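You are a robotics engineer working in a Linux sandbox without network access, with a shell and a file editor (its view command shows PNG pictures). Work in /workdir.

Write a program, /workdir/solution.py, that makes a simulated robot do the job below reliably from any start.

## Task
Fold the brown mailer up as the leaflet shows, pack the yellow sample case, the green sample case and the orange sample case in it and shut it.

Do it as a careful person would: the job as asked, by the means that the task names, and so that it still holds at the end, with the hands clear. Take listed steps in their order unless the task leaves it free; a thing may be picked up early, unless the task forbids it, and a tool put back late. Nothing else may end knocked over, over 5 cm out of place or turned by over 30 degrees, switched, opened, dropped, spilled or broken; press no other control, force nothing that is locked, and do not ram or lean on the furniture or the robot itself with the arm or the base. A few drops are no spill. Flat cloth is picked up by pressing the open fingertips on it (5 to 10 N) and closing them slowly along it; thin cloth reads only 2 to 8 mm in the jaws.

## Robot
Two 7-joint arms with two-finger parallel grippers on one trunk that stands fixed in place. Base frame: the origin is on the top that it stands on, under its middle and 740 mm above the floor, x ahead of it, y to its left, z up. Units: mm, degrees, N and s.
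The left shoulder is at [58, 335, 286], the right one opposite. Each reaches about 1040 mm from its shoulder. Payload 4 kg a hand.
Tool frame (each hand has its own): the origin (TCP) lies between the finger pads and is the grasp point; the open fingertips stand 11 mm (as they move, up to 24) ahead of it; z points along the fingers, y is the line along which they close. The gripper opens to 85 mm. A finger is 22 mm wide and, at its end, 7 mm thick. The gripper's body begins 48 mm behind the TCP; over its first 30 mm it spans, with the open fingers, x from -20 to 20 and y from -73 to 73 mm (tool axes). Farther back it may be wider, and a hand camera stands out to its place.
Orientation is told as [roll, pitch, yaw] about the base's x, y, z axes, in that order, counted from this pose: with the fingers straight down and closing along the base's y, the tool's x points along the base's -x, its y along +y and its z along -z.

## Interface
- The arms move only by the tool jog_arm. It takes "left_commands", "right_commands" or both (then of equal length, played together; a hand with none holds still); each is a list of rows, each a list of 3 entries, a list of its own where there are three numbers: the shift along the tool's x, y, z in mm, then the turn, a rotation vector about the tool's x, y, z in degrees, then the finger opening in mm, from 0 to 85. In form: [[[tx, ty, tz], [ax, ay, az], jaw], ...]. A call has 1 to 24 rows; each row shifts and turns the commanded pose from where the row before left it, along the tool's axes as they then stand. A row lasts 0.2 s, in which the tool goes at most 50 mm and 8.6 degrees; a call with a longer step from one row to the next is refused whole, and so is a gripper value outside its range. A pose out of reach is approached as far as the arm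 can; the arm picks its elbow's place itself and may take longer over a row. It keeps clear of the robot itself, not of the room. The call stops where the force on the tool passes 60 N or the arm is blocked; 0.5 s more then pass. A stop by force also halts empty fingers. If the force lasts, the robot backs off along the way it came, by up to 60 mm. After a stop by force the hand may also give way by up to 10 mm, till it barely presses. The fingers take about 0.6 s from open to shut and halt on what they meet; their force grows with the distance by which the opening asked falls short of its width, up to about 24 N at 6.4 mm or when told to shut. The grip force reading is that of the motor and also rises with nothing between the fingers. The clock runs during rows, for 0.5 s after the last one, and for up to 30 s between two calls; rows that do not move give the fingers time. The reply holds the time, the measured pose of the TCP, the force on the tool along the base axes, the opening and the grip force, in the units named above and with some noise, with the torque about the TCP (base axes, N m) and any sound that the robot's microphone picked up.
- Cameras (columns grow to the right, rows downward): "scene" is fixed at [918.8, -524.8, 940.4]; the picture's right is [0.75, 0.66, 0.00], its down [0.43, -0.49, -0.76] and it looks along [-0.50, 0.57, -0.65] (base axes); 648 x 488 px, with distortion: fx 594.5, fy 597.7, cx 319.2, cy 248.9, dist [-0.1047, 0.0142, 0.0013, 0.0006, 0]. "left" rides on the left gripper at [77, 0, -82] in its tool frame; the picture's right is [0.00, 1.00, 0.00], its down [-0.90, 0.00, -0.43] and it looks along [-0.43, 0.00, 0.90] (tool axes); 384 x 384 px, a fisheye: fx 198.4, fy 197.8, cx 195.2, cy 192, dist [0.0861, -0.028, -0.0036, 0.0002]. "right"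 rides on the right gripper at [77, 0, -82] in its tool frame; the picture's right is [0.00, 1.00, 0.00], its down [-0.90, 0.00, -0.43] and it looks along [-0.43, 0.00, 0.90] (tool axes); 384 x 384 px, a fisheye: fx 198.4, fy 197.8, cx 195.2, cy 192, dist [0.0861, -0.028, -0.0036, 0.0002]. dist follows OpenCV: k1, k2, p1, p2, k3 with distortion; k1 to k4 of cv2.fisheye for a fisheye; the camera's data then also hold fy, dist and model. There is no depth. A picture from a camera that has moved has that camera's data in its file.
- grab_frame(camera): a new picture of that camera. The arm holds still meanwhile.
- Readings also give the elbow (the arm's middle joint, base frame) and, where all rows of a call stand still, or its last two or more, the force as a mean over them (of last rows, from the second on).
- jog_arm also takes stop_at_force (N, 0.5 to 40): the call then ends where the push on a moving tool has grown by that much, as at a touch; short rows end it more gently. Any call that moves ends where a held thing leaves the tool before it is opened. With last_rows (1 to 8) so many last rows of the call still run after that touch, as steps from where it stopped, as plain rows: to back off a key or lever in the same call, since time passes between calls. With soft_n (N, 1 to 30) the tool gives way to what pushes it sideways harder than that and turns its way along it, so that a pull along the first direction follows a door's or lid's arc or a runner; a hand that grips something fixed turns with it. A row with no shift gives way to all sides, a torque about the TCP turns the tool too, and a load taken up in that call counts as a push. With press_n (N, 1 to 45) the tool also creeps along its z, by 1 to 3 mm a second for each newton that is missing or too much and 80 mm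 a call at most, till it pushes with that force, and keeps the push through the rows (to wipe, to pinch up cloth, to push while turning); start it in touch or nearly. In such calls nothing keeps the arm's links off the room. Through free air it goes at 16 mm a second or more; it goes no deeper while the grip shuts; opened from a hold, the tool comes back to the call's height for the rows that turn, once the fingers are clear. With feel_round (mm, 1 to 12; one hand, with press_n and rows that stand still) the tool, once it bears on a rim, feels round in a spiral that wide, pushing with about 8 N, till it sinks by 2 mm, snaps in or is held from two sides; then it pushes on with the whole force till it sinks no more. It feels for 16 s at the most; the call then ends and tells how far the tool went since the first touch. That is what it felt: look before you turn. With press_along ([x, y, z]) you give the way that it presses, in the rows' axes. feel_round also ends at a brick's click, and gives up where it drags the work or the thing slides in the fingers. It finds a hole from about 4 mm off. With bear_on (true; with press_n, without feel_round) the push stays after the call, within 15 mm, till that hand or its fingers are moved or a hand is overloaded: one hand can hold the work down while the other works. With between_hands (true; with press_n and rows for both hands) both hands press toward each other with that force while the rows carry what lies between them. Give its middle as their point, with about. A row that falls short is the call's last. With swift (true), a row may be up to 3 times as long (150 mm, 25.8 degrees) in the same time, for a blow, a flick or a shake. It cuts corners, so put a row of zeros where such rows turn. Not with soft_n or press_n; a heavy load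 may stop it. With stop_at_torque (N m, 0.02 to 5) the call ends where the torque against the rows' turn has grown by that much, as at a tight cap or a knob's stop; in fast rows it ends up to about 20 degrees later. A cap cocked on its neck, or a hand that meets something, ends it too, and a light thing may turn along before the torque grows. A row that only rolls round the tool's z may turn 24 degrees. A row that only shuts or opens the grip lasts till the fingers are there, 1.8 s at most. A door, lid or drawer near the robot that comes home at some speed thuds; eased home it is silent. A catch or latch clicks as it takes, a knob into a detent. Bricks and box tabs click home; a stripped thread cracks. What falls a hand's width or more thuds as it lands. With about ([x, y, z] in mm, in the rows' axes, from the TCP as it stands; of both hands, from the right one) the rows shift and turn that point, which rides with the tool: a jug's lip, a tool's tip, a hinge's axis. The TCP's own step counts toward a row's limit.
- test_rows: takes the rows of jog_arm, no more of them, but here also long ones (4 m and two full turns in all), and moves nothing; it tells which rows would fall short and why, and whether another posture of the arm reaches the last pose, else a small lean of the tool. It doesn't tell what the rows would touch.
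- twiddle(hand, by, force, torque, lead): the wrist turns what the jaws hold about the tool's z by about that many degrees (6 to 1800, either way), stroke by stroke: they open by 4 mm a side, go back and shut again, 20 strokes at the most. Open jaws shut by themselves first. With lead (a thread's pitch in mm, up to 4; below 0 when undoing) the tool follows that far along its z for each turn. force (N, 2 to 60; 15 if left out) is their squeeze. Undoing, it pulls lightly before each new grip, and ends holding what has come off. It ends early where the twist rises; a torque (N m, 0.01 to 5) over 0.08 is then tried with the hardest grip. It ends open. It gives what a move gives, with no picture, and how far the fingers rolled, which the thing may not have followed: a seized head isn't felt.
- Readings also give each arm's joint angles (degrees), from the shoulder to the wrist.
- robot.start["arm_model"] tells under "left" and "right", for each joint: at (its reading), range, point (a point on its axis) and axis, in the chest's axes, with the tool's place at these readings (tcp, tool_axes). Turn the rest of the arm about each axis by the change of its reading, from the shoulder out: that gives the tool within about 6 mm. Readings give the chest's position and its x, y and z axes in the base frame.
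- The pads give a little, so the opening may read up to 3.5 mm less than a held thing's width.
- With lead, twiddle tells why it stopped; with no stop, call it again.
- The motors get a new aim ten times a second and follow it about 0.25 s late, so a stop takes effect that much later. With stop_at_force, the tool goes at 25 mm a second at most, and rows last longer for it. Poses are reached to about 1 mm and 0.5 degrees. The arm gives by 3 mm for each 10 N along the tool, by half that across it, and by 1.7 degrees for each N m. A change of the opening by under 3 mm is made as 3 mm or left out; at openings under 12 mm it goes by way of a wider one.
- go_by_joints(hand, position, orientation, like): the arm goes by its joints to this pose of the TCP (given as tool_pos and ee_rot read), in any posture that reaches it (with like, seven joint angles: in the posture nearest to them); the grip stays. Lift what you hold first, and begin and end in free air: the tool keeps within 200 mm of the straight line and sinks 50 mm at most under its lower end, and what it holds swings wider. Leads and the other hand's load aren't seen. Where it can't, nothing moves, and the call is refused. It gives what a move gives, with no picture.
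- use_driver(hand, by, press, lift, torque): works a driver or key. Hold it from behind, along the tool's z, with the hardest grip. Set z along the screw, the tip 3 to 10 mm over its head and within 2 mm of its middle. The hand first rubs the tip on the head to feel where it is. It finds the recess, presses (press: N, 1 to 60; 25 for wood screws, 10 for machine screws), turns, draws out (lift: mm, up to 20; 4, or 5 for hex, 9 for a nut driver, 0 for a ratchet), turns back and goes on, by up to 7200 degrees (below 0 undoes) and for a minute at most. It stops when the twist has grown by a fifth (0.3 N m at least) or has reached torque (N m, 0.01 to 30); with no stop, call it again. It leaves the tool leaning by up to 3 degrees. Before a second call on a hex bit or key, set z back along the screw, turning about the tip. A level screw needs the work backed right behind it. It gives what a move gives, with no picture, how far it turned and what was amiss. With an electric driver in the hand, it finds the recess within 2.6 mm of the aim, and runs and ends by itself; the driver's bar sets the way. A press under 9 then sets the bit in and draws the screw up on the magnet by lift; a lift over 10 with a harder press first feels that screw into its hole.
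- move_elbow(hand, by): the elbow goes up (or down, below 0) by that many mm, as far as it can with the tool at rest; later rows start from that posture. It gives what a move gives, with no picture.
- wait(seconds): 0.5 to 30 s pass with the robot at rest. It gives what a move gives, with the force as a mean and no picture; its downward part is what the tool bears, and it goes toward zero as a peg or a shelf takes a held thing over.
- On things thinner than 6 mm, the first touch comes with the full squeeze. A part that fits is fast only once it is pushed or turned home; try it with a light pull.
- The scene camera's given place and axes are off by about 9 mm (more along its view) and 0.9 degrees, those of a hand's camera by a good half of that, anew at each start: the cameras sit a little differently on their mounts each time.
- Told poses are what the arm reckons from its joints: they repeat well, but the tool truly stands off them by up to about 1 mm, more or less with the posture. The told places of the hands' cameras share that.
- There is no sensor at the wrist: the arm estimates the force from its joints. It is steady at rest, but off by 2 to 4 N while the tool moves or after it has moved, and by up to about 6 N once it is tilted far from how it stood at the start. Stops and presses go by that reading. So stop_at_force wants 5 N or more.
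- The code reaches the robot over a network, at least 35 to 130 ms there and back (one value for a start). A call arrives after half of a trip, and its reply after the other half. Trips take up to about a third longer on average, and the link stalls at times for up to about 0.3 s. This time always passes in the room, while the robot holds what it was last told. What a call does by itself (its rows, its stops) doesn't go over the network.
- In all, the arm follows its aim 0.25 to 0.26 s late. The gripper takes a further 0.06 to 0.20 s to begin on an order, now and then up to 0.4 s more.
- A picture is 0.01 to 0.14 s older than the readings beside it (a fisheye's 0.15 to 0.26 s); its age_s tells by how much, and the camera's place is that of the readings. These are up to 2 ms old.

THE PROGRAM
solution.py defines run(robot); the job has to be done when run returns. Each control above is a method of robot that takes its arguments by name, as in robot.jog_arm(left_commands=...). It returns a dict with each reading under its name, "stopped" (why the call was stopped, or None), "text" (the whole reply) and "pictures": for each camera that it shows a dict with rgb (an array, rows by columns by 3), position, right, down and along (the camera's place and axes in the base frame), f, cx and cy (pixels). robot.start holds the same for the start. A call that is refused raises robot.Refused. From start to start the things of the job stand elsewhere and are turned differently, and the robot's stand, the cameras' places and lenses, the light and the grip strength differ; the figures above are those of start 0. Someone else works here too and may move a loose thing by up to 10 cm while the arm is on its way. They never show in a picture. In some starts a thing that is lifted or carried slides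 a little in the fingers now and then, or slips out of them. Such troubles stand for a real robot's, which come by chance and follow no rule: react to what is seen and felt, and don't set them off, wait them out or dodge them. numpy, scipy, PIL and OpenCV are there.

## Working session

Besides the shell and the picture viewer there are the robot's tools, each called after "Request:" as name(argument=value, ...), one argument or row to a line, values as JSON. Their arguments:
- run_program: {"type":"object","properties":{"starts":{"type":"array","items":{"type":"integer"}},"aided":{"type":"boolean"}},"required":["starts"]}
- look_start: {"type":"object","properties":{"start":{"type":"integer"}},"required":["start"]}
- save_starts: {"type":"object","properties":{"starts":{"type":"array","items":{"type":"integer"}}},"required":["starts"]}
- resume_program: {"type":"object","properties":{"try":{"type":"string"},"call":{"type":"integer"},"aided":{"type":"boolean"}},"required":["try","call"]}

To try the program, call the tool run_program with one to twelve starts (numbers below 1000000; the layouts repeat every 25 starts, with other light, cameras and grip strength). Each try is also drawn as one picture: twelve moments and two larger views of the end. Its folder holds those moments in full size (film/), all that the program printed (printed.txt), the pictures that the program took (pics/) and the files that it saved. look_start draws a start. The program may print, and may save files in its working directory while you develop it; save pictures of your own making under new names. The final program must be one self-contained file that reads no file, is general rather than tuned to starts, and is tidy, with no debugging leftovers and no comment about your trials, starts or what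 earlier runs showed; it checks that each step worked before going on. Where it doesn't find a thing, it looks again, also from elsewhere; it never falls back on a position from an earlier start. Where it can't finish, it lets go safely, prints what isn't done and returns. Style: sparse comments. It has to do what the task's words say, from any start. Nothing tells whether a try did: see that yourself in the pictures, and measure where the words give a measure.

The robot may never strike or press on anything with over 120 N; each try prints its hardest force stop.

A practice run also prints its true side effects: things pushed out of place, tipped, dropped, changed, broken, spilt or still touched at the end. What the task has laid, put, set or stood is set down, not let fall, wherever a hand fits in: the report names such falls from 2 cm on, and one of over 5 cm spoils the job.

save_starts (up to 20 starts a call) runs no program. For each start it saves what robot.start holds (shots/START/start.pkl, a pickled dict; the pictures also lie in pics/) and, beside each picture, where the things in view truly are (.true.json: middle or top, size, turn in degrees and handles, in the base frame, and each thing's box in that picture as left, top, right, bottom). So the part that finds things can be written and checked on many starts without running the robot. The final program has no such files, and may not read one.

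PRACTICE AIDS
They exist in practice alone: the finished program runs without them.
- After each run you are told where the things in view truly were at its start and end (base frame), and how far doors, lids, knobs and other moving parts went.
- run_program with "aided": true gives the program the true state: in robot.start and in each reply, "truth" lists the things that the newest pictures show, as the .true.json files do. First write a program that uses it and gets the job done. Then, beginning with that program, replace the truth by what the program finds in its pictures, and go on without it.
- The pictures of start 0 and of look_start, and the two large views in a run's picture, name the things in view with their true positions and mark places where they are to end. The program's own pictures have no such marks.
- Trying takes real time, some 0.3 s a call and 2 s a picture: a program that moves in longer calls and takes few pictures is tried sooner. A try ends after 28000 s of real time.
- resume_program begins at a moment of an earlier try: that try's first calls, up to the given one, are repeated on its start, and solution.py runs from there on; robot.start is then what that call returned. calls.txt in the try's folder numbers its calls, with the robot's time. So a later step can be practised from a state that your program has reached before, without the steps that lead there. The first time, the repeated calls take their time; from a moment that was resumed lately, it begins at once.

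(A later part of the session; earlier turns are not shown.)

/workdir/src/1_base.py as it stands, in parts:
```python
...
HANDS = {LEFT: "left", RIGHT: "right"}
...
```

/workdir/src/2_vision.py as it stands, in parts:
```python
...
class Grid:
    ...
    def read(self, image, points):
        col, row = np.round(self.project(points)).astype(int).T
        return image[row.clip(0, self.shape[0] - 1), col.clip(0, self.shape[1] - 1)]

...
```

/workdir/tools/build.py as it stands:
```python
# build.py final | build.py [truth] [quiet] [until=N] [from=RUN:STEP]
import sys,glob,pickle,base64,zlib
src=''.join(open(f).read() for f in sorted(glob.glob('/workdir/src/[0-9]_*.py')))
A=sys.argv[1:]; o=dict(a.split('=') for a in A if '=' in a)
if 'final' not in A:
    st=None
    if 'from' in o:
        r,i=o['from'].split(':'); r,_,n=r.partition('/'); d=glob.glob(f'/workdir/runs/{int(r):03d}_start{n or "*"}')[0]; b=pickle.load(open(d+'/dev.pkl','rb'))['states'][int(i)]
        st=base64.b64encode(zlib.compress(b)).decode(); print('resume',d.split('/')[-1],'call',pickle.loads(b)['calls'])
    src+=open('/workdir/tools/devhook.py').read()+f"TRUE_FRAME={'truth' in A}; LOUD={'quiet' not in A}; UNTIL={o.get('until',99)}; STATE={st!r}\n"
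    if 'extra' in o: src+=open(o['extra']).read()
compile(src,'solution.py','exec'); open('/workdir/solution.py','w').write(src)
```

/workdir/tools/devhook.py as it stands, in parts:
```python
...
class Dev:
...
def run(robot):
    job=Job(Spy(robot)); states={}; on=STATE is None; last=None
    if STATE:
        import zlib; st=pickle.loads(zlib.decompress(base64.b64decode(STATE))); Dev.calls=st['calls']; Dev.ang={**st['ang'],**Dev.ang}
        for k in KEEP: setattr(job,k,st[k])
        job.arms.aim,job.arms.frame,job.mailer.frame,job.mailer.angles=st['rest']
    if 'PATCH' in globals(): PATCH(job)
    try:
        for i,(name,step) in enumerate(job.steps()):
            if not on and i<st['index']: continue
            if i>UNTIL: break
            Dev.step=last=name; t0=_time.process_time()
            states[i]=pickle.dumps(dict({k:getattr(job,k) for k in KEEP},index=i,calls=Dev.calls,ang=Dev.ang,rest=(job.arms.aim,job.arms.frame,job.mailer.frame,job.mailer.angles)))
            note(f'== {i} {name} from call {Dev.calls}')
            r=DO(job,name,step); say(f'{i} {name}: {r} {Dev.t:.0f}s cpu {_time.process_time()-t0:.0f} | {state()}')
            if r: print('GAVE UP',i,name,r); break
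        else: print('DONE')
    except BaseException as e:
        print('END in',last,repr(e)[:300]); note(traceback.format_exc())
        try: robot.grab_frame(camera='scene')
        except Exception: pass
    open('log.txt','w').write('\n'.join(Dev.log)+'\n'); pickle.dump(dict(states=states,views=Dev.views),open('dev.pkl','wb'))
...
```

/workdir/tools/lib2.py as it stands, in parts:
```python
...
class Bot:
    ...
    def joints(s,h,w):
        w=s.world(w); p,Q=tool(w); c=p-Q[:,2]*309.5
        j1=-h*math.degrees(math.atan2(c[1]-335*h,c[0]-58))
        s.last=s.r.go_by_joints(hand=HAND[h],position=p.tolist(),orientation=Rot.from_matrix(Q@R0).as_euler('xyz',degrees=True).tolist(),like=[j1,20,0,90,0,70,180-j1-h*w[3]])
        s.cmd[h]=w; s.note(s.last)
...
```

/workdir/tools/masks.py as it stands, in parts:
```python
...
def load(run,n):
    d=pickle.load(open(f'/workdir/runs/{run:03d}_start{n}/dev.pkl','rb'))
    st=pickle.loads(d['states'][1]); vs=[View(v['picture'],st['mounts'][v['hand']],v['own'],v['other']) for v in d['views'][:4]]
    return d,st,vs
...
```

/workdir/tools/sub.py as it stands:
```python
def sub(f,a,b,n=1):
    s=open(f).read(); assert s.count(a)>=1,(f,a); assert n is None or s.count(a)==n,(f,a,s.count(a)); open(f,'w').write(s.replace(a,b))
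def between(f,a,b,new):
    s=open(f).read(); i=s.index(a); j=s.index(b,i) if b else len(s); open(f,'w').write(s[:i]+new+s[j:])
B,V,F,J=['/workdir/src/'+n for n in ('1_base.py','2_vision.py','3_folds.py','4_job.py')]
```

```bash
cd /workdir; sed -n 95,226p runs/060_start102/calls.txt | tr '\n' ';' | sed 's/ s / /g; s/jog_arm/j/g; s/grab_frame/G/g'; cat tools/devhook.py; cat tools/x_fine.py; cat tools/x_lock.py
```

```text
95 242.6 j;96 242.6 G;97 242.7 G;98 248.2 j;99 249.6 j;100 251.2 j;101 256.2 j;102 261.6 j;103 267.0 j;104 269.0 j;105 274.1 j;106 277.7 j;107 283.1 j;108 288.3 j;109 292.2 j;110 294.6 j;111 294.7 G;112 303.9 j;113 308.1 j;114 311.4 j;115 316.1 j;116 316.1 G;117 319.1 j;118 320.9 j;119 322.3 j;120 327.3 j;121 331.9 j;122 332.6 j;123 333.4 j;124 334.2 j;125 335.0 j;126 335.8 j;127 336.5 j;128 337.3 j;129 338.1 j;130 339.4 j;131 342.0 j;132 344.0 j;133 345.5 j;134 346.3 j;135 347.9 j;136 348.6 j;137 349.4 j;138 350.2 j;139 351.0 j;140 351.8 j;141 352.5 j;142 353.5 j;143 359.9 go_by_joints;144 361.0 j;145 368.4 go_by_joints;146 370.6 j;147 370.6 G;148 370.8 G;149 376.7 j;150 378.0 j;151 379.6 j;152 381.6 j;153 383.4 j;154 384.7 j;155 389.7 j;156 394.9 j;157 396.3 j;158 397.8 j;159 400.2 j;160 407.9 j;161 409.1 j;162 411.1 j;163 412.8 j;164 414.0 j;165 416.9 j;166 419.8 j;167 426.9 j;168 428.1 j;169 430.1 j;170 431.3 j;171 431.9 j;172 432.7 j;173 433.8 j;174 437.4 j;175 439.6 j;176 440.8 j;177 442.8 j;178 443.9 j;179 445.0 j;180 446.2 j;181 448.8 j;182 448.8 G;183 451.3 j;184 453.9 j;185 455.3 j;186 456.9 j;187 457.9 j;188 464.1 go_by_joints;189 465.3 j;190 466.6 go_by_joints;191 468.8 j;192 468.9 G;193 468.9 G;194 474.9 j;195 476.2 j;196 477.8 j;197 479.8 j;198 481.6 j;199 482.9 j;200 487.9 j;201 492.7 j;202 495.1 j;203 496.7 j;204 497.8 j;205 499.8 j;206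 500.8 j;207 502.0 j;208 505.5 j;209 507.4 j;210 508.6 j;211 510.6 j;212 511.6 j;213 512.7 j;214 516.3 j;215 517.9 j;216 519.1 j;217 521.0 j;218 522.0 j;219 523.2 j;220 524.4 j;221 526.9 j;222 527.0 G;223 529.6 j;224 532.1 j;225 533.4 j;226 535.2 j;

# ================= development hooks
import pickle, base64, time as _time, traceback
SHORT={'front wall':'front','back wall':'back','lid':'lid','tuck flap':'flap'}
for s_,c_ in ((-1,'left'),(1,'right')):
    for n_,k_ in (('front ear','front ear'),('back ear','back ear'),('outer wall','outer'),('wall top','top'),('inner wall','inner'),('lid wing','wing')): SHORT[c_+' '+n_]=(k_,s_)
def sn(k): return k[0].upper() if k in('front','back','lid') else 'T' if k=='flap' else ''.join(w[0] for w in k[0].split())+'+-'[k[1]<0]
def fm(v,n=1): return ' '.join(f'{x:.{n}f}' for x in v)
class Dev:
    step=''; calls=0; box=None; ang={}; fresh={}; cases={}; views=[]; log=[]; t=0; tilt=0
class Spy:
    def __init__(s,r): s.r=r; s.start=r.start; s.Refused=r.Refused; s.note(r.start)
    def note(s,r):
        Dev.t=r.get('time',Dev.t); fresh={}
        for t in r.get('truth',[]):
            if t['name']=='brown mailer': Dev.box=np.array([*t['centre'][:2],wrap(t['yaw']-90)]); Dev.tilt=t['tilt']
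            if t['name'].startswith('brown mailer ') and 'now' in t: fresh[SHORT[t['name'][13:]]]=t['now']
            if t['name'].endswith('sample case') and 'centre' in t and not t['name'].startswith('goal'): Dev.cases[t['name'].split()[0]]=np.array([*t['centre'][:2],t['yaw'],t['centre'][2],t['tilt']])
        Dev.ang.update(fresh); Dev.fresh=fresh or Dev.fresh
    def __getattr__(s,n):
        def f(**k):
            r=getattr(s.r,n)(**k); Dev.calls+=1; s.note(r)
            extra=[l for l in r['text'].split('\n') if l and not l.startswith(('time','left_','right_','chest','left joints','right joints','stopped','heard'))]
            if n=='test_rows': note(f'test {r["text"][:300]!r}')
            elif r.get('stopped') or (extra and n=='jog_arm'): say(f'  call {Dev.calls} {str(r.get("stopped"))[:110]} {" / ".join(extra)[:160]}')
            if n in('jog_arm','go_by_joints'):
                note(f'{Dev.calls} {Dev.t:.0f}s '+' '.join(f"{h[0]}({fm(r[h+'_tool_pos'],0)}) F({fm(r[h+'_contact_force'],0)}) g{r[h+'_finger_gap']:.0f}" for h in HANDS.values() if h+'_commands' in k or k.get('hand')==h)+f" {r.get('heard') or ''} | "+state())
            return r
        return f
def state(): return '' if Dev.box is None else f'{fm(Dev.box,0)} t{Dev.tilt} '+' '.join(f'{sn(k)}={v:.0f}' for k,v in sorted(Dev.fresh.items(),key=lambda p:sn(p[0])) if abs(v)>1.4)
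def note(t): Dev.log.append(t)
def say(t): note(t); (print if LOUD else len)(t)
_view,_fit,_loc,_pick=Job.view,fit,find_case,Job.pick
def view(s,h):
    v=_view(s,h); v.n=len(Dev.views)
    Dev.views.append(dict(picture=v.picture,hand=h,own=s.arms.aim[h],other=s.arms.aim[-h],box=Dev.box,ang=dict(Dev.ang),cases=dict(Dev.cases),step=Dev.step,call=Dev.calls,guess=(s.mailer.frame.copy(),dict(s.mailer.angles)),mount=s.mounts[h].copy())); return v
Job.view=view
def fit(body,views,hinges=(),mounts=(),**k):
    q=_fit(body,views,hinges,mounts,**k)
    if 'lid' in body.panels:
        e=f'err {fm(wrap(body.frame-Dev.box))} t{Dev.tilt}' if Dev.box is not None else fm(body.frame)
        say(f'  fit v{views[0].n} q={q:.2f} {e} '+' '.join(f'{sn(k)}={body.angles[k]:.0f}/{Dev.ang.get(k,0):.0f}' for k in hinges)+''.join(' m('+fm(m)+')' for m in mounts))
        if TRUE_FRAME and Dev.box is not None and not mounts:
            body.frame=Dev.box.copy(); body.angles.update({k:Dev.ang.get(k,0) for k in hinges}); return 1
    return q
def find_case(c,views,grid):
    r=_loc(c,views,grid); t=Dev.cases.get(c)
    say(f'  {c} v{views[0].n} '+('None' if r is None else fm(r) if t is None else f'err {fm(r[:2]-t[:2])} {wrap(2*(r[2]-t[2]))/2:.1f}')+('' if t is None else f' true {fm(t,0)}'))
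    return r
_band=find_band
def find_band(c,view,frame,z):
    r=_band(c,view,frame,z); t=Dev.cases.get(c)
    if r is not None: say(f'  band {c} v{view.n} {fm(r)}'+('' if t is None else f' true {fm(place(inverse(frame),t[:2]))} {wrap(2*(t[2]-frame[2]))/2:.0f} z{t[3]:.0f} t{t[4]:.0f}'))
    return r
def pick(s,c):
    r=_pick(s,c); say(f'  picked {c} {r} gap {r and s.arms.gap(r[0])}'); return r
Job.pick=pick
KEEP=('mounts','cases','holder','work','bare','clutter')
def run(robot):
    job=Job(Spy(robot)); states={}; on=STATE is None; last=None
    if STATE:
        import zlib; st=pickle.loads(zlib.decompress(base64.b64decode(STATE))); Dev.calls=st['calls']; Dev.ang={**st['ang'],**Dev.ang}
        for k in KEEP: setattr(job,k,st[k])
        job.arms.aim,job.arms.frame,job.mailer.frame,job.mailer.angles=st['rest']
    if 'PATCH' in globals(): PATCH(job)
    try:
        for i,(name,step) in enumerate(job.steps()):
            if not on and i<st['index']: continue
            if i>UNTIL: break
            Dev.step=last=name; t0=_time.process_time()
            states[i]=pickle.dumps(dict({k:getattr(job,k) for k in KEEP},index=i,calls=Dev.calls,ang=Dev.ang,rest=(job.arms.aim,job.arms.frame,job.mailer.frame,job.mailer.angles)))
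            note(f'== {i} {name} from call {Dev.calls}')
            r=DO(job,name,step); say(f'{i} {name}: {r} {Dev.t:.0f}s cpu {_time.process_time()-t0:.0f} | {state()}')
            if r: print('GAVE UP',i,name,r); break
        else: print('DONE')
    except BaseException as e:
        print('END in',last,repr(e)[:300]); note(traceback.format_exc())
        try: robot.grab_frame(camera='scene')
        except Exception: pass
    open('log.txt','w').write('\n'.join(Dev.log)+'\n'); pickle.dump(dict(states=states,views=Dev.views),open('dev.pkl','wb'))
def DO(job,name,step):
    def f():
        try: r=step()
        except Exception as e: print(f'  ! {name} call {Dev.calls}: {e!r}'[:200]); note(traceback.format_exc()); raise
        if not r: print(f'  ! {name} call {Dev.calls} False',{sn(k):round(v) for k,v in job.mailer.angles.items()},state())
        return r
    return job.attempt(f)
def PATCH(job):
    _move=job.arms.move
    def move(ways,step=33,turn=8.5,dwell=0,touch=None):
        if step!=15: return _move(ways,step,turn,dwell,touch)
        for p in job.arms.path(ways,step,turn):
            _move({h:[q] for h,q in p.items()},step,turn)
            print(fm(job.arms.now(-1),0),'|',state())
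        job.robot.grab_frame(camera='scene')
        raise SystemExit
    job.arms.move=move
def PATCH(job):
    arms=job.arms; s=-1
    arms.aim[s]=in_base(arms.frame,over_side(s,160)); arms.aim[-s]=arms.measured(-s); arms.aim[-s][6]=0
    def p(t): print(t,fm(arms.measured(s)[:3],0),fm(arms.reply['right_contact_force'],0),arms.gap(s),arms.heard,state())
    arms.go(s, at(0, s * 89, 16, jaw=20), at(0, s * 94.5, 16, jaw=0), step=3, dwell=5); p('pinch')
    arms.go(s, at(z=7), step=3, dwell=2); p('down')
    arms.go(s, at(jaw=26), at(z=85)); p('open')
    arms.go(s, at(0, s * 94, 76, lean=(10, 0), jaw=0), dwell=2)
    arms.go(s, at(z=61), step=3, dwell=2); p('press')
    arms.go(s, at(z=110)); p('up')
    raise SystemExit
```

```bash
cd /workdir; cat src/1_base.py
```

```text
"""Folds the mailer, packs the three sample cases in it and shuts it.

A frame is [x, y, turn] on the table; in the mailer's, f points to its front and r to the left.
A pose is [f, r, z, yaw, lean_f, lean_r, jaw] of the fingertips; NaN keeps a value as it is.
"""
import math
from contextlib import suppress
from functools import partial
from itertools import product

import cv2
import numpy as np
from scipy.optimize import least_squares
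from scipy.spatial.transform import Rotation

LEFT, RIGHT = 1, -1
HANDS = {LEFT: "left", RIGHT: "right"}
BASE = np.zeros(3)
DOWN = np.diag([-1.0, 1.0, -1.0])
SHOULDERS = {hand: np.array([58.0, 335.0 * hand, 286.0]) for hand in HANDS}


class Failed(Exception):
    pass


# ---------------------------------------------------------------- geometry

def sind(a):
    return math.sin(math.radians(a))


def cosd(a):
    return math.cos(math.radians(a))


def atand(y, x):
    return math.degrees(math.atan2(y, x))


def wrap(a):
    return (a + 180) % 360 - 180


def rot2(a):
    return np.array([[cosd(a), -sind(a)], [sind(a), cosd(a)]])


def rot3(vector):
    return cv2.Rodrigues(np.radians(np.array(vector, float)))[0]


def place(frame, points):
    out = np.array(points, float)
    out[..., :2] = out[..., :2] @ rot2(frame[2]).T + frame[:2]
    return out


def inverse(frame):
    return np.array([*-rot2(-frame[2]) @ frame[:2], -frame[2]])


def at(f=None, r=None, z=None, yaw=None, lean=(None, None), jaw=None):
    return np.array([f, r, z, yaw, *lean, jaw], float)


def in_base(frame, pose):
    return at(*place(frame, pose[:3]), pose[3] + frame[2], rot2(frame[2]) @ pose[4:6], pose[6])


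def axes(pose):
    return rot3([-pose[5], pose[4], 0]) @ rot3([0, 0, pose[3]]) @ DOWN


def tip_length(jaw):
    return math.sqrt(57.5 ** 2 - (jaw / 2 - 5.7) ** 2) - 33.2


def tcp(pose):
    return pose[:3] - axes(pose)[:, 2] * tip_length(pose[6])


def pose_from(tip, tool, like):
    up = -tool[:, 2]
    level = max(math.hypot(*up[:2]), 1e-9)
    lean = up[:2] / level * atand(level, up[2])
    upright = rot3([lean[1], -lean[0], 0]) @ tool @ DOWN
    return at(*tip, like[3] + wrap(atand(upright[1, 0], upright[0, 0]) - like[3]), lean, like[6])


def wrist(hand, pose):
    """From the shoulder to the wrist."""
    return tcp(pose) - axes(pose)[:, 2] * 309.5 - SHOULDERS[hand]


def in_reach(hand, pose):
    """Whether elbow and wrist keep off their stops, with the elbow up."""
    arm = wrist(hand, pose)
    length = np.linalg.norm(arm)
    if not 262 < length < 715:
        return False
    dip = math.degrees(math.acos((314 ** 2 + length ** 2 - 421 ** 2) / (2 * 314 * length)))
    forearm = rot3(np.array([-arm[1], arm[0], 0]) * dip / math.hypot(*arm[:2])) @ arm / length
    return forearm @ axes(pose)[:, 2] > cosd(110)


def gripper_parts(pose):
    """Points that fill the fingers, the knuckles, the body, the camera and the wrist."""
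    gap, wide = pose[6] / 2, 63 + pose[6] * 0.15
    boxes = [(-11, 11, s * gap, s * (gap + 12), 0, 38) for s in (1, -1)]
    boxes += [(-17, 17, s * max(gap - 12, 0), s * min(gap + 40, wide), 40, 70) for s in (1, -1)]
    boxes += [(-22, 22, -wide, wide, 70, 100), (-57, 45, -42, 42, 110, 150),
              (45, 100, -22, 22, 108, 142), (-42, 42, -42, 42, 150, 380)]
    tool, parts = axes(pose) * [1, 1, -1], []
    for box in boxes:
        spans = [np.linspace(a, b, 2 + int(abs(b - a) / 24)) for a, b in zip(box[::2], box[1::2])]
        parts.append(np.stack(np.meshgrid(*spans), -1).reshape(-1, 3) @ tool.T + pose[:3])
    return parts


# ---------------------------------------------------------------- motion

class Arms:
    def __init__(self, robot):
        self.robot, self.reply = robot, robot.start
        self.frame, self.heard = BASE, ""
        self.aim = {hand: at(0, 0, 0, 0, (0, 0), min(85, self.gap(hand))) for hand in HANDS}
        self.aim = {hand: self.measured(hand) for hand in HANDS}

    def call(self, control, **arguments):
        self.reply = getattr(self.robot, control)(**arguments)
        self.heard += str(self.reply.get("heard") or "")
        return self.reply

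    def gap(self, hand):
        return self.reply[HANDS[hand] + "_finger_gap"]

    def measured(self, hand):
        name, aim = HANDS[hand], self.aim[hand]
        tool = Rotation.from_euler("xyz", self.reply[name + "_ee_rot"], degrees=True).as_matrix() @ DOWN
        return pose_from(self.reply[name + "_tool_pos"] + tool[:, 2] * tip_length(aim[6]), tool, aim)

    def now(self, hand):
        return in_base(inverse(self.frame), self.aim[hand])

    @staticmethod
    def rows(poses):
        return [[(axes(a).T @ (tcp(b) - tcp(a))).tolist(),
                 Rotation.from_matrix(axes(a).T @ axes(b)).as_rotvec(degrees=True).tolist(), float(b[6])]
                for a, b in zip(poses, poses[1:])]

    def path(self, ways, step, turn):
        here = {hand: self.now(hand) for hand in ways}
        path = []
        for i in range(max(map(len, ways.values()))):
            shift = {hand: np.nan_to_num(way[i] - here[hand]) if i < len(way) else np.zeros(7)
                     for hand, way in ways.items()}
            count = max(max(math.hypot(*d[:3]) / step, (abs(d[3]) + math.hypot(*d[4:6])) / turn) for d in shift.values())
            count = max(1, math.ceil(count - 1e-6))
            path += [{hand: here[hand] + shift[hand] * k / count for hand in ways} for k in range(1, count + 1)]
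            here = {hand: here[hand] + shift[hand] for hand in ways}
        return path

    def move(self, ways, step=33, turn=8.5, dwell=0, touch=None):
        """Moves the hands through their lists of poses; False if a touch cut that short."""
        path = self.path(ways, step, turn)
        path += path[-1:] * dwell
        options = {"stop_at_force": touch} if touch else {}
        setbacks = 0
        while path:
            part = [{hand: in_base(self.frame, poses[hand]) for hand in ways} for poses in path[:24]]
            rows = {HANDS[hand] + "_commands": self.rows([self.aim[hand]] + [p[hand] for p in part]) for hand in ways}
            stopped = self.call("jog_arm", **rows, **options)["stopped"]
            self.aim.update(part[-1])
            reached = {hand: self.measured(hand) for hand in ways}
            misses = [max(np.linalg.norm((reached[hand] - p[hand])[:6]) for hand in ways) for p in part]
            if not stopped and "out of reach" not in self.reply["text"] and misses[-1] < 25:
                path = path[24:]
                continue
            # The robot now counts its rows from where it stands.
            done = int(np.argmin(misses))
            self.aim.update({hand: np.r_[reached[hand][:6], part[done][hand][6]] for hand in ways})
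            if stopped and "held thing" not in stopped:
                if touch:
                    return False
                raise Failed(stopped)
            setbacks += 1
            if setbacks > 8 or misses[done] > 45:
                raise Failed("an arm fell short of its aim")
            rest = [poses for poses in path[done:] if stopped or poses is not path[done]]
            path = self.path({hand: [poses[hand] for poses in rest] for hand in ways}, step, turn)
        return True

    def go(self, hand, *way, **options):
        return self.move({hand: way}, **options)

    def can_go(self, hand, *way):
        poses = [self.aim[hand]] + [in_base(self.frame, pose) for pose in way]
        reply = self.robot.test_rows(**{HANDS[hand] + "_commands": self.rows(poses)})
        return "every row is in reach" in reply["text"]

    def swing(self, hand, pose):
        """Goes by the joints, into the plain posture with the elbow up."""
        pose = in_base(self.frame, pose)
        x, y, _ = wrist(hand, pose)
        first = -hand * atand(y, x)
        self.call("go_by_joints", hand=HANDS[hand], position=tcp(pose).tolist(),
                  orientation=Rotation.from_matrix(axes(pose) @ DOWN).as_euler("xyz", degrees=True).tolist(),
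                  like=[first, 20, 0, 90, 0, 70, 180 - first - hand * pose[3]])
        self.aim[hand] = pose
        if self.reply["stopped"]:
            self.aim[hand] = self.measured(hand)
            raise Failed(self.reply["stopped"])
```

```bash
cd /workdir; cp solution.py /workdir/solution_final060.py; python3 tools/build.py until=9
```

```text
(no output)
```

Request:
run_program(
  starts=[102],
  aided=true,
)

```text
start 102: the program ran to its end; ended at 342 s after 129 calls; force stops 0; side effects: mailer front is still touched; picture: runs/061_start102/film.png
truly, at the start (base frame, mm): brown mailer middle [249.0, 72.0, 2.0], turned 76.0 degrees; yellow sample case middle [156.0, -222.0, 9.0], turned -132.0 degrees; brown mailer inside top [245.0, 73.0, 3.0], turned 76.0 degrees; green sample case middle [56.0, -155.0, 9.0], turned -75.0 degrees; orange sample case middle [220.0, 407.0, 9.0], turned 52.0 degrees; brown mailer left front ear middle [301.0, -64.0, 2.0], turned to -0.0 degrees (shut 90.0, open 0.0); brown mailer front wall middle [332.0, 50.0, 2.0], turned to 0.0 degrees (shut 90.0, open 0.0); brown mailer left outer wall middle [217.0, -54.0, 2.0], turned to -0.0 degrees (shut 90.0, open 0.0); brown mailer right inner wall middle [299.0, 264.0, 2.0], turned to 0.0 degrees (shut 90.0, open 0.0); brown mailer right front ear middle [360.0, 166.0, 2.0], turned to -0.0 degrees (shut 90.0, open 0.0); brown mailer left wall top middle [208.0, -88.0, 2.0], turned to 0.0 degrees (shut 90.0, open 0.0); brown mailer right wall top middle [290.0, 231.0, 2.0], turned to 0.0 degrees (shut 90.0, open 0.0); brown mailer left inner wall middle [199.0, -121.0, 2.0], turned to 0.0 degrees (shut 90.0, open 0.0); brown mailer right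 outer wall middle [281.0, 198.0, 2.0], turned to -0.0 degrees (shut 90.0, open 0.0); red cord reel middle [260.0, -325.0, 15.0], turned 90.0 degrees; brown mailer left back ear middle [138.0, -22.0, 2.0], turned to 0.0 degrees (shut 90.0, open 0.0)
truly, at the end (base frame, mm): brown mailer middle [328.0, 87.0, 2.0], turned 89.0 degrees; yellow sample case middle [156.0, -222.0, 9.0], turned -132.0 degrees; brown mailer inside top [324.0, 87.0, 3.0], turned 89.0 degrees; green sample case middle [56.0, -155.0, 9.0], turned -75.0 degrees; orange sample case middle [220.0, 407.0, 9.0], turned 52.0 degrees; brown mailer front wall middle [382.0, 86.0, 33.0], turned to 89.7 degrees (shut 90.0, open 0.0); brown mailer right front ear middle [359.0, 182.0, 32.0], turned to 89.6 degrees (shut 90.0, open 0.0); brown mailer right back ear middle [298.0, 181.0, 33.0], turned to 94.3 degrees (shut 90.0, open 0.0); brown mailer right outer wall middle [330.0, 217.0, 2.0], turned to 0.5 degrees (shut 90.0, open 0.0); brown mailer back wall middle [273.0, 88.0, 33.0], turned to 88.1 degrees (shut 90.0, open 0.0); brown mailer lid middle [270.0, 88.0, 117.0], turned to 0.4 degrees (shut 90.0, open 0.0); brown mailer right wall top middle [330.0, 252.0, 2.0], turned to 1.0 degrees (shut 90.0, open 0.0); brown mailer right lid wing middle [272.0, 198.0, 117.0], turned to 0.1 degrees (shut 90.0, open 0.0); brown mailer left front ear middle [356.0, -8.0, 32.0], turned to 89.5 degrees (shut 90.0, open 0.0); brown mailer left inner wall middle [326.0, -4.0, 35.0], turned to 98.3 degrees (shut 90.0, open 0.0); brown mailer left wall top middle [326.0, -8.0, 65.0], turned to 81.0 degrees (shut 90.0, open 0.0)
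truly, parts that move: brown mailer left front ear turns from 90 (shut) to 0 (open) degrees: -0 at the start, -14.4 to 159.4 on the way, 89.5 at the end; brown mailer front wall turns from 90 (shut) to 0 (open) degrees: 0 at the start, 0 to 141.9 on the way, 89.7 at the end; brown mailer left outer wall turns from 90 (shut) to 0 (open) degrees: -0 at the start, -0 to 90.4 on the way, 89.6 at the end; brown mailer right inner wall turns from 90 (shut) to 0 (open) degrees: 0 at the start, 0 to 0 on the way, -0 at the end; brown mailer right front ear turns from 90 (shut) to 0 (open) degrees: -0 at the start, -14.4 to 155.4 on the way, 89.6 at the end; brown mailer left wall top turns from 90 (shut) to 0 (open) degrees: 0 at the start, -0.4 to 98.5 on the way, 81 at the end; brown mailer right wall top turns from 90 (shut) to 0 (open) degrees: 0 at the start, 0 to 1.1 on the way, 1 at the end; brown mailer left inner wall turns from 90 (shut) to 0 (open) degrees: 0 at the start, 0 to 108.5 on the way, 98.3 at the end
  fit v0 q=0.94 err 0.4 0.4 -0.6 t0  m(0.2 -0.0 -0.4 4.5 3.9 -9.2) m(0.3 -0.1 -0.6 -0.5 -1.5 -2.6)
  yellow v0 err -0.4 -0.0 -0.3 true 156 -222 -132 9 0
  green v0 err -1.9 0.2 -0.3 true 56 -155 -75 9 0
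  orange v0 err 1.7 2.6 0.2 true 220 407 52 9 0
0 look the table over: None 30s cpu 7 | 249 72 -14 t0 
1 move cases out of the way: None 30s cpu 0 | 249 72 -14 t0 
  fit v6 q=0.86 err 0.9 -0.2 -0.7 t0 
  fit v8 q=0.90 err 1.2 0.4 -0.3 t0 
  fit v10 q=0.90 err 1.0 0.4 -0.6 t0 
2 slide the blank to the table's edge: None 56s cpu 1 | 326 89 -1 t0 
  fit v12 q=0.91 err 0.5 0.6 -0.4 t0 F=0/1 B=38/38
3 loosen the back crease: None 96s cpu 1 | 328 89 -1 t0 
  fit v14 q=0.90 err 0.8 0.5 -0.3 t0 F=83/82 B=38/38
4 fold the front wall: None 126s cpu 1 | 328 90 -1 t0 
  call 73 stopped in row 2 (right hand): the held thing left the tool; the commanded pose is now the measured one 
  fit v16 q=0.94 err 0.9 0.3 -0.4 t0 F=66/65 B=93/92 L=1/2
5 fold the back wall: None 182s cpu 1 | 328 90 -1 t0 L=2 be+=-30 be-=-30
  fit v18 q=0.94 err -0.1 0.5 -0.2 t0 F=90/90 B=83/80 L=-2/1 be+=92/95 fe+=92/90
6 fold the left ears: None 233s cpu 1 | 328 89 -2 t0 B=80 F=90 be+=95 be-=-28 fe+=90
  fit v19 q=0.93 err 0.7 1.0 -0.1 t0 F=83/82 B=82/80 L=-1/1
  fit v21 q=0.96 err 0.4 0.1 0.1 t0 F=90/90 B=75/72 L=-3/0 be-=92/91 fe-=92/92
7 fold the right ears: None 294s cpu 2 | 327 87 -1 t0 B=72 F=90 be+=94 be-=91 fe+=90 fe-=92
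  fit v22 q=0.96 err 0.7 0.3 0.1 t0 F=90/90 B=91/90 L=-1/0
8 square the back wall: None 313s cpu 1 | 327 87 -1 t0 B=90 F=90 be+=94 fe+=90 fe-=92
  call 121 stopped in row 21 (right hand): the held thing left the tool; the commanded pose is now the measured one 
  fit v23 q=0.97 err 1.0 0.8 0.3 t0 L=-1/0 o-=85/90
9 lock the right side wall: None 342s cpu 1 | 328 87 -1 t0 B=88 F=90 be+=94 fe+=90 fe-=90 i-=98 t-=81
```

```bash
cd /workdir; tools/lg 061_start102 '== 9' 20; cat > solution.py <<'E'
def run(robot):
    print(robot.start["text"])
    print([(t['name'][13:], t['now']) for t in robot.start.get('truth',[]) if 'now' in t and abs(t['now'])>2])
E
```

```text
== 9 lock the right side wall from call 116
117 316s l(383 149 69) F(-3 -1 -2) g3 r(326 -195 127) F(-1 -2 2) g0  | 327 90 -1 t12 B=89 F=90
118 318s r(327 -142 58) F(-2 -4 0) g0  | 327 90 -1 t12 B=89 F=90
119 319s l(382 136 60) F(-2 -1 -1) g3  | 328 86 -1 t0 B=88 F=89
120 324s r(328 -44 130) F(-0 -4 -0) g0  | 327 86 -1 t0 B=88 F=90
  call 121 stopped in row 21 (right hand): the held thing left the tool; the commanded pose is now the measured one 
121 329s r(329 2 37) F(-0 -0 2) g30  | 327 87 -1 t0 B=88 F=90
122 330s r(331 2 34) F(-1 -0 2) g31  | 328 87 -1 t0 B=88 F=90
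123 332s r(331 -8 35) F(-0 1 4) g9  | 328 88 -1 t0 B=88 F=90
124 335s r(330 -7 109) F(-0 0 -1) g26  | 328 87 -1 t0 F=90
125 336s r(331 -7 100) F(-0 1 0) g0  | 328 87 -1 t0 F=90
126 338s r(331 -5 92) F(-3 -1 15) g0 click, click | 328 87 -1 t0 F=90
127 339s r(330 -7 133) F(0 -1 -2) g0  | 328 87 -1 t0 F=90
128 342s r(274 -120 252) F(1 -0 0) g0  | 328 87 -1 t0 B=88 F=90
  fit v23 q=0.97 err 1.0 0.8 0.3 t0 L=-1/0/90
9 lock the right side wall: None 342s cpu 1 | 328 87 -1 t0 B=88 F=90
```

Request:
resume_program(
  try="060_start102",
  call=123,
  aided=true,
)

```text
start 102: the program ran to its end; ended at 333 s after 0 calls; force stops 0; side effects: mailer front is still touched; mailer left inner is still touched; picture: runs/062_start102/film.png
truly, at the start (base frame, mm): brown mailer middle [249.0, 72.0, 2.0], turned 76.0 degrees; yellow sample case middle [156.0, -222.0, 9.0], turned -132.0 degrees; brown mailer inside top [245.0, 73.0, 3.0], turned 76.0 degrees; green sample case middle [56.0, -155.0, 9.0], turned -75.0 degrees; orange sample case middle [220.0, 407.0, 9.0], turned 52.0 degrees; brown mailer left front ear middle [301.0, -64.0, 2.0], turned to -0.0 degrees (shut 90.0, open 0.0); brown mailer front wall middle [332.0, 50.0, 2.0], turned to 0.0 degrees (shut 90.0, open 0.0); brown mailer left outer wall middle [217.0, -54.0, 2.0], turned to -0.0 degrees (shut 90.0, open 0.0); brown mailer right inner wall middle [299.0, 264.0, 2.0], turned to 0.0 degrees (shut 90.0, open 0.0); brown mailer right front ear middle [360.0, 166.0, 2.0], turned to -0.0 degrees (shut 90.0, open 0.0); brown mailer left wall top middle [208.0, -88.0, 2.0], turned to 0.0 degrees (shut 90.0, open 0.0); brown mailer right wall top middle [290.0, 231.0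, 2.0], turned to 0.0 degrees (shut 90.0, open 0.0); brown mailer left inner wall middle [199.0, -121.0, 2.0], turned to 0.0 degrees (shut 90.0, open 0.0); brown mailer right outer wall middle [281.0, 198.0, 2.0], turned to -0.0 degrees (shut 90.0, open 0.0); red cord reel middle [260.0, -325.0, 15.0], turned 90.0 degrees; brown mailer left back ear middle [138.0, -22.0, 2.0], turned to 0.0 degrees (shut 90.0, open 0.0)
truly, at the end (base frame, mm): brown mailer middle [327.0, 87.0, 2.0], turned 89.0 degrees; yellow sample case middle [156.0, -222.0, 9.0], turned -132.0 degrees; brown mailer inside top [323.0, 87.0, 3.0], turned 89.0 degrees; green sample case middle [56.0, -155.0, 9.0], turned -75.0 degrees; orange sample case middle [220.0, 407.0, 9.0], turned 52.0 degrees; brown mailer left wall top middle [326.0, -11.0, 65.0], turned to 93.8 degrees (shut 90.0, open 0.0); brown mailer left inner wall middle [326.0, 23.0, 58.0], turned to 10.1 degrees (shut 90.0, open 0.0); brown mailer left outer wall middle [326.0, -13.0, 33.0], turned to 87.6 degrees (shut 90.0, open 0.0); brown mailer left front ear middle [356.0, -7.0, 32.0], turned to 93.0 degrees (shut 90.0, open 0.0); brown mailer front wall middle [381.0, 86.0, 33.0], turned to 89.7 degrees (shut 90.0, open 0.0); brown mailer left back ear middle [294.0, -7.0, 33.0], turned to 91.0 degrees (shut 90.0, open 0.0); brown mailer right front ear middle [359.0, 181.0, 32.0], turned to 89.1 degrees (shut 90.0, open 0.0); brown mailer left lid wing middle [267.0, -23.0, 117.0], turned to 0.2 degrees (shut 90.0, open 0.0); brown mailer right back ear middle [297.0, 180.0, 33.0], turned to 93.9 degrees (shut 90.0, open 0.0); brown mailer lid middle [268.0, 88.0, 117.0], turned to 0.5 degrees (shut 90.0, open 0.0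); brown mailer back wall middle [272.0, 88.0, 33.0], turned to 87.4 degrees (shut 90.0, open 0.0)
truly, parts that move: brown mailer left front ear turns from 90 (shut) to 0 (open) degrees: -0 at the start, -15.7 to 160.4 on the way, 93 at the end; brown mailer front wall turns from 90 (shut) to 0 (open) degrees: 0 at the start, 0 to 142.2 on the way, 89.7 at the end; brown mailer left outer wall turns from 90 (shut) to 0 (open) degrees: -0 at the start, -0 to 87.7 on the way, 87.6 at the end; brown mailer right inner wall turns from 90 (shut) to 0 (open) degrees: 0 at the start, 0 to 0 on the way, -0 at the end; brown mailer right front ear turns from 90 (shut) to 0 (open) degrees: -0 at the start, -15.7 to 154.2 on the way, 89.1 at the end; brown mailer left wall top turns from 90 (shut) to 0 (open) degrees: 0 at the start, -0.4 to 93.8 on the way, 93.8 at the end; brown mailer right wall top turns from 90 (shut) to 0 (open) degrees: 0 at the start, 0 to 1.2 on the way, 1.2 at the end; brown mailer left inner wall turns from 90 (shut) to 0 (open) degrees: 0 at the start, 0 to 10.1 on the way, 10.1 at the end
time: 333.4
left_tool_pos: [381.9, 134.2, 59.4]
left_ee_rot: [-0.1, -30.1, -90.9]
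left_contact_force: [-2.0, -2.9, -2.3]
left_torque: [-0.02, -0.25, 0.16]
left_finger_gap: 2.9
left_grip_force: 22.5
left_joint angles: [3.0, 35.4, -5.3, 129.1, -67.6, 29.3, -32.5]
left_elbow: [303.0, 323.1, 629.1]
right_tool_pos: [329.7, 1.6, 77.7]
right_ee_rot: [-9.5, -9.9, 180.0]
right_contact_force: [0.5, -0.5, 1.5]
right_torque: [0.11, 0.07, -0.2]
right_finger_gap: 44.0
right_grip_force: 0.0
right_joint angles: [175.2, -71.4, 93.9, 110.3, 65.9, 68.8, -102.2]
right_elbow: [456.0, -351.1, 425.9]
right hand out of reach, approached as far as the arm can: row 1 (row 1: joint 1 at its end (1 is at the shoulder); short by 7.0 mm and 3.0 degrees)
right joints allow a turn about the tool's z of: [70.0, -280.0]
chest position: [0.1, 0.1, 285.9]
chest axes: [[1.0, 0.0, 0.0], [0.0, 1.0, 0.0], [0.0, 0.0, 1.0]]
[('left wall top', 93.8), ('left inner wall', 10.1), ('left outer wall', 87.6), ('left front ear', 93.0), ('front wall', 89.7), ('left back ear', 91.0), ('right front ear', 89.1), ('right back ear', 93.9), ('back wall', 87.4)]
```

```bash
cd /workdir; python3 - <<'E'
exec(open('/workdir/tools/sub.py').read())
sub('/workdir/tools/devhook.py',"""            return r
        return f
def state""","""                Dev.joints.append((Dev.calls,Dev.step,n,[r[h+'_joint angles'] for h in HANDS.values()],'out of reach' in r['text']))
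            return r
        return f
def state""")
sub('/workdir/tools/devhook.py',"step=''; calls=0;","joints=[]; step=''; calls=0;")
sub('/workdir/tools/devhook.py',"dict(states=states,views=Dev.views)","dict(states=states,views=Dev.views,joints=Dev.joints)")
E
python3 tools/build.py quiet; python3 - <<'E'
import pickle
s=pickle.load(open('/workdir/shots/'+sorted(__import__('os').listdir('/workdir/shots'))[0]+'/start.pkl','rb'))
for h in ('left','right'): print([j['range'] for j in s['arm_model'][h]['joints']] if 'joints' in s['arm_model'][h] else s['arm_model'][h].keys())
E
for r in runs/060_start1*; do echo $r $(awk '{t=$2; if($4=="jog_arm" && t-p<0.85) n++; p=t} END{print NR, n+0}' $r/calls.txt); done
```

```text
dict_keys(['at', 'range', 'point', 'axis', 'slides', 'tcp', 'tool_axes'])
dict_keys(['at', 'range', 'point', 'axis', 'slides', 'tcp', 'tool_axes'])
runs/060_start100 374 10
runs/060_start101 332 5
runs/060_start102 226 21
runs/060_start103 322 7
runs/060_start104 356 16
runs/060_start105 338 8
runs/060_start106 329 9
runs/060_start107 322 8
runs/060_start108 312 4
runs/060_start109 375 12
runs/060_start110 350 7
runs/060_start111 306 5
```

Request:
run_program(
  starts=[102,112,113],
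  aided=true,
)

```text
start 102: the program ran to its end; ended at 725 s after 323 calls; force stops 0; side effects: none; picture: runs/063_start102/film.png
truly, at the start (base frame, mm): brown mailer middle [249.0, 72.0, 2.0], turned 76.0 degrees; yellow sample case middle [156.0, -222.0, 9.0], turned -132.0 degrees; brown mailer inside top [245.0, 73.0, 3.0], turned 76.0 degrees; green sample case middle [56.0, -155.0, 9.0], turned -75.0 degrees; orange sample case middle [220.0, 407.0, 9.0], turned 52.0 degrees; brown mailer left front ear middle [301.0, -64.0, 2.0], turned to -0.0 degrees (shut 90.0, open 0.0); brown mailer front wall middle [332.0, 50.0, 2.0], turned to 0.0 degrees (shut 90.0, open 0.0); brown mailer left outer wall middle [217.0, -54.0, 2.0], turned to -0.0 degrees (shut 90.0, open 0.0); brown mailer right inner wall middle [299.0, 264.0, 2.0], turned to 0.0 degrees (shut 90.0, open 0.0); brown mailer right front ear middle [360.0, 166.0, 2.0], turned to -0.0 degrees (shut 90.0, open 0.0); brown mailer left wall top middle [208.0, -88.0, 2.0], turned to 0.0 degrees (shut 90.0, open 0.0); brown mailer right wall top middle [290.0, 231.0, 2.0], turned to 0.0 degrees (shut 90.0, open 0.0); brown mailer left inner wall middle [199.0, -121.0, 2.0], turned to 0.0 degrees (shut 90.0, open 0.0); brown mailer right outer wall middle [281.0, 198.0, 2.0], turned to -0.0 degrees (shut 90.0, open 0.0); red cord reel middle [260.0, -325.0, 15.0], turned 90.0 degrees; brown mailer left back ear middle [138.0, -22.0, 2.0], turned to 0.0 degrees (shut 90.0, open 0.0)
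truly, at the end (base frame, mm): brown mailer left wall top middle [329.0, -6.0, 65.0], turned to 83.5 degrees (shut 90.0, open 0.0); brown mailer right wall top middle [331.0, 185.0, 65.0], turned to 86.7 degrees (shut 90.0, open 0.0); brown mailer left outer wall middle [329.0, -9.0, 33.0], turned to 89.6 degrees (shut 90.0, open 0.0); brown mailer left lid wing middle [328.0, 3.0, 40.0], turned to 92.7 degrees (shut 90.0, open 0.0); brown mailer right lid wing middle [330.0, 176.0, 40.0], turned to 91.7 degrees (shut 90.0, open 0.0); brown mailer right outer wall middle [331.0, 188.0, 33.0], turned to 89.6 degrees (shut 90.0, open 0.0); brown mailer left inner wall middle [329.0, -2.0, 34.0], turned to 95.9 degrees (shut 90.0, open 0.0); brown mailer right inner wall middle [331.0, 181.0, 34.0], turned to 92.6 degrees (shut 90.0, open 0.0); brown mailer lid middle [329.0, 89.0, 63.0], turned to 90.7 degrees (shut 90.0, open 0.0); brown mailer back wall middle [276.0, 90.0, 33.0], turned to 91.1 degrees (shut 90.0, open 0.0); red cord reel middle [260.0, -325.0, 15.0], turned 90.0 degrees; brown mailer tuck flap middle [381.0, 89.0, 33.0], turned to 88.9 degrees (shut 90.0, open 0.0); brown mailer front wall middle [384.0, 89.0, 33.0], turned to 89.3 degrees (shut 90.0, open 0.0); rod knob middle [150.0, -330.0, 11.0], turned -90.0 degrees; blue cord reel middle [230.0, -425.0, 15.0], turned 90.0 degrees; yellow cord reel middle [110.0, -420.0, 15.0], turned 90.0 degrees
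truly, parts that move: brown mailer left front ear turns from 90 (shut) to 0 (open) degrees: -0 at the start, -13.3 to 159.2 on the way, 89.5 at the end; brown mailer front wall turns from 90 (shut) to 0 (open) degrees: 0 at the start, 0 to 141.4 on the way, 89.3 at the end; brown mailer left outer wall turns from 90 (shut) to 0 (open) degrees: -0 at the start, -0 to 90.4 on the way, 89.6 at the end; brown mailer right inner wall turns from 90 (shut) to 0 (open) degrees: 0 at the start, 0 to 106.9 on the way, 92.6 at the end; brown mailer right front ear turns from 90 (shut) to 0 (open) degrees: -0 at the start, -13.3 to 157.2 on the way, 89.5 at the end; brown mailer left wall top turns from 90 (shut) to 0 (open) degrees: 0 at the start, -0.4 to 98.6 on the way, 83.5 at the end; brown mailer right wall top turns from 90 (shut) to 0 (open) degrees: 0 at the start, 0 to 98.5 on the way, 86.7 at the end; brown mailer left inner wall turns from 90 (shut) to 0 (open) degrees: 0 at the start, 0 to 107.1 on the way, 95.9 at the end
DONE

start 112: the program ran to its end; ended at 70 s after 34 calls; force stops 0; side effects: none; picture: runs/063_start112/film.png
truly, at the start (base frame, mm): brown mailer middle [235.0, 12.0, 2.0], turned 65.0 degrees; yellow sample case middle [246.0, -252.0, 9.0], turned 54.0 degrees; brown mailer inside top [232.0, 14.0, 3.0], turned 65.0 degrees; green sample case middle [23.0, -168.0, 9.0], turned -62.0 degrees; orange sample case middle [179.0, 393.0, 9.0], turned 128.0 degrees; brown mailer right inner wall middle [320.0, 192.0, 2.0], turned to 0.0 degrees (shut 90.0, open 0.0); brown mailer right wall top middle [305.0, 161.0, 2.0], turned to 0.0 degrees (shut 90.0, open 0.0); brown mailer right front ear middle [362.0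, 84.0, 2.0], turned to -0.0 degrees (shut 90.0, open 0.0); brown mailer right outer wall middle [290.0, 130.0, 2.0], turned to -0.0 degrees (shut 90.0, open 0.0); brown mailer front wall middle [312.0, -24.0, 2.0], turned to 0.0 degrees (shut 90.0, open 0.0); brown mailer right back ear middle [210.0, 155.0, 2.0], turned to 0.0 degrees (shut 90.0, open 0.0); brown mailer left front ear middle [261.0, -131.0, 2.0], turned to -0.0 degrees (shut 90.0, open 0.0); brown mailer left outer wall middle [180.0, -106.0, 2.0], turned to -0.0 degrees (shut 90.0, open 0.0); brown mailer right lid wing middle [128.0, 184.0, 2.0], turned to 0.0 degrees (shut 90.0, open 0.0); brown mailer back wall middle [158.0, 48.0, 2.0], turned to -0.0 degrees (shut 90.0, open 0.0); brown mailer left wall top middle [165.0, -137.0, 2.0], turned to 0.0 degrees (shut 90.0, open 0.0)
truly, at the end (base frame, mm): brown mailer middle [235.0, 12.0, 2.0], turned 65.0 degrees; yellow sample case middle [246.0, -252.0, 9.0], turned 54.0 degrees; brown mailer inside top [232.0, 14.0, 3.0], turned 65.0 degrees; green sample case middle [23.0, -168.0, 9.0], turned -62.0 degrees; orange sample case middle [179.0, 393.0, 9.0], turned 128.0 degrees; brown mailer right front ear middle [362.0, 84.0, 2.0], turned to -0.0 degrees (shut 90.0, open 0.0); brown mailer right outer wall middle [290.0, 130.0, 2.0], turned to -0.0 degrees (shut 90.0, open 0.0); brown mailer left front ear middle [261.0, -131.0, 2.0], turned to -0.0 degrees (shut 90.0, open 0.0); brown mailer left outer wall middle [180.0, -106.0, 2.0], turned to -0.0 degrees (shut 90.0, open 0.0); brown mailer right wall top middle [305.0, 161.0, 2.0], turned to 0.0 degrees (shut 90.0, open 0.0); brown mailer left wall top middle [165.0, -137.0, 2.0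], turned to 0.0 degrees (shut 90.0, open 0.0); brown mailer right inner wall middle [320.0, 192.0, 2.0], turned to 0.0 degrees (shut 90.0, open 0.0); brown mailer left inner wall middle [151.0, -168.0, 2.0], turned to 0.0 degrees (shut 90.0, open 0.0); brown mailer front wall middle [312.0, -24.0, 2.0], turned to 0.0 degrees (shut 90.0, open 0.0); brown mailer right back ear middle [210.0, 155.0, 2.0], turned to 0.0 degrees (shut 90.0, open 0.0); brown mailer left back ear middle [109.0, -60.0, 2.0], turned to 0.0 degrees (shut 90.0, open 0.0)
truly, parts that move: brown mailer right inner wall turns from 90 (shut) to 0 (open) degrees: 0 at the start, 0 to 0 on the way, 0 at the end; brown mailer right wall top turns from 90 (shut) to 0 (open) degrees: 0 at the start, 0 to 0 on the way, 0 at the end; brown mailer right front ear turns from 90 (shut) to 0 (open) degrees: -0 at the start, -0 to -0 on the way, -0 at the end; brown mailer right outer wall turns from 90 (shut) to 0 (open) degrees: -0 at the start, -0 to -0 on the way, -0 at the end; brown mailer front wall turns from 90 (shut) to 0 (open) degrees: 0 at the start, 0 to 0 on the way, 0 at the end; brown mailer right back ear turns from 90 (shut) to 0 (open) degrees: 0 at the start, 0 to 0 on the way, 0 at the end; brown mailer left front ear turns from 90 (shut) to 0 (open) degrees: -0 at the start, -0 to -0 on the way, -0 at the end; brown mailer left outer wall turns from 90 (shut) to 0 (open) degrees: -0 at the start, -0 to -0 on the way, -0 at the end
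  ! look the table over call 30: Failed("the blank or the table's edge is not to be seen")
GAVE UP 0 look the table over the blank or the table's edge is not to be seen

start 113: the program ran to its end; ended at 726 s after 322 calls; force stops 0; side effects: none; picture: runs/063_start113/film.png
truly, at the start (base frame, mm): brown mailer middle [194.0, 11.0, 2.0], turned 102.0 degrees; yellow sample case middle [323.0, -291.0, 9.0], turned 141.0 degrees; brown mailer inside top [190.0, 11.0, 3.0], turned 102.0 degrees; green sample case middle [181.0, -290.0, 9.0], turned -118.0 degrees; orange sample case middle [326.0, 311.0, 9.0], turned -48.0 degrees; red cord reel middle [260.0, -425.0, 15.0], turned 90.0 degrees; brown mailer left inner wall middle [236.0, -183.0, 2.0], turned to 0.0 degrees (shut 90.0, open 0.0); brown mailer left front ear middle [301.0, -87.0, 2.0], turned to -0.0 degrees (shut 90.0, open 0.0); brown mailer left wall top middle [229.0, -150.0, 2.0], turned to 0.0 degrees (shut 90.0, open 0.0); brown mailer front wall middle [277.0, 30.0, 2.0], turned to 0.0 degrees (shut 90.0, open 0.0); brown mailer left outer wall middle [221.0, -116.0, 2.0], turned to -0.0 degrees (shut 90.0, open 0.0); blue cord reel middle [230.0, -525.0, 15.0], turned 90.0 degrees; brown mailer right front ear middle [250.0, 145.0, 2.0], turned to -0.0 degrees (shut 90.0, open 0.0); rod knob middle [150.0, -430.0, 11.0], turned -90.0 degrees
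truly, at the end (base frame, mm): brown mailer left wall top middle [338.0, -8.0, 65.0], turned to 80.8 degrees (shut 90.0, open 0.0); brown mailer right wall top middle [328.0, 182.0, 65.0], turned to 84.7 degrees (shut 90.0, open 0.0); brown mailer left lid wing middle [337.0, 1.0, 40.0], turned to 92.3 degrees (shut 90.0, open 0.0); brown mailer left outer wall middle [339.0, -11.0, 33.0], turned to 89.6 degrees (shut 90.0, open 0.0); brown mailer right lid wing middle [328.0, 174.0, 40.0], turned to 91.2 degrees (shut 90.0, open 0.0); brown mailer right outer wall middle [328.0, 186.0, 33.0], turned to 89.6 degrees (shut 90.0, open 0.0); brown mailer left inner wall middle [338.0, -4.0, 35.0], turned to 98.5 degrees (shut 90.0, open 0.0); brown mailer right inner wall middle [328.0, 179.0, 34.0], turned to 94.6 degrees (shut 90.0, open 0.0); brown mailer lid middle [333.0, 87.0, 63.0], turned to 90.4 degrees (shut 90.0, open 0.0); brown mailer back wall middle [280.0, 84.0, 33.0], turned to 91.2 degrees (shut 90.0, open 0.0); brown mailer front wall middle [388.0, 90.0, 33.0], turned to 89.2 degrees (shut 90.0, open 0.0); red cord reel middle [260.0, -425.0, 15.0], turned 90.0 degrees; rod knob middle [150.0, -430.0, 11.0], turned -90.0 degrees
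truly, parts that move: brown mailer left inner wall turns from 90 (shut) to 0 (open) degrees: 0 at the start, 0 to 109.3 on the way, 98.5 at the end; brown mailer left front ear turns from 90 (shut) to 0 (open) degrees: -0 at the start, -15 to 158.3 on the way, 89.5 at the end; brown mailer left wall top turns from 90 (shut) to 0 (open) degrees: 0 at the start, -0.4 to 98.7 on the way, 80.8 at the end; brown mailer front wall turns from 90 (shut) to 0 (open) degrees: 0 at the start, 0 to 142.1 on the way, 89.2 at the end; brown mailer left outer wall turns from 90 (shut) to 0 (open) degrees: -0 at the start, -0 to 90.3 on the way, 89.6 at the end; brown mailer right front ear turns from 90 (shut) to 0 (open) degrees: -0 at the start, -15 to 157.8 on the way, 89.5 at the end; brown mailer right inner wall turns from 90 (shut) to 0 (open) degrees: 0 at the start, 0 to 110.2 on the way, 94.6 at the end; brown mailer right wall top turns from 90 (shut) to 0 (open) degrees: 0 at the start, 0 to 98.3 on the way, 84.7 at the end
DONE
```

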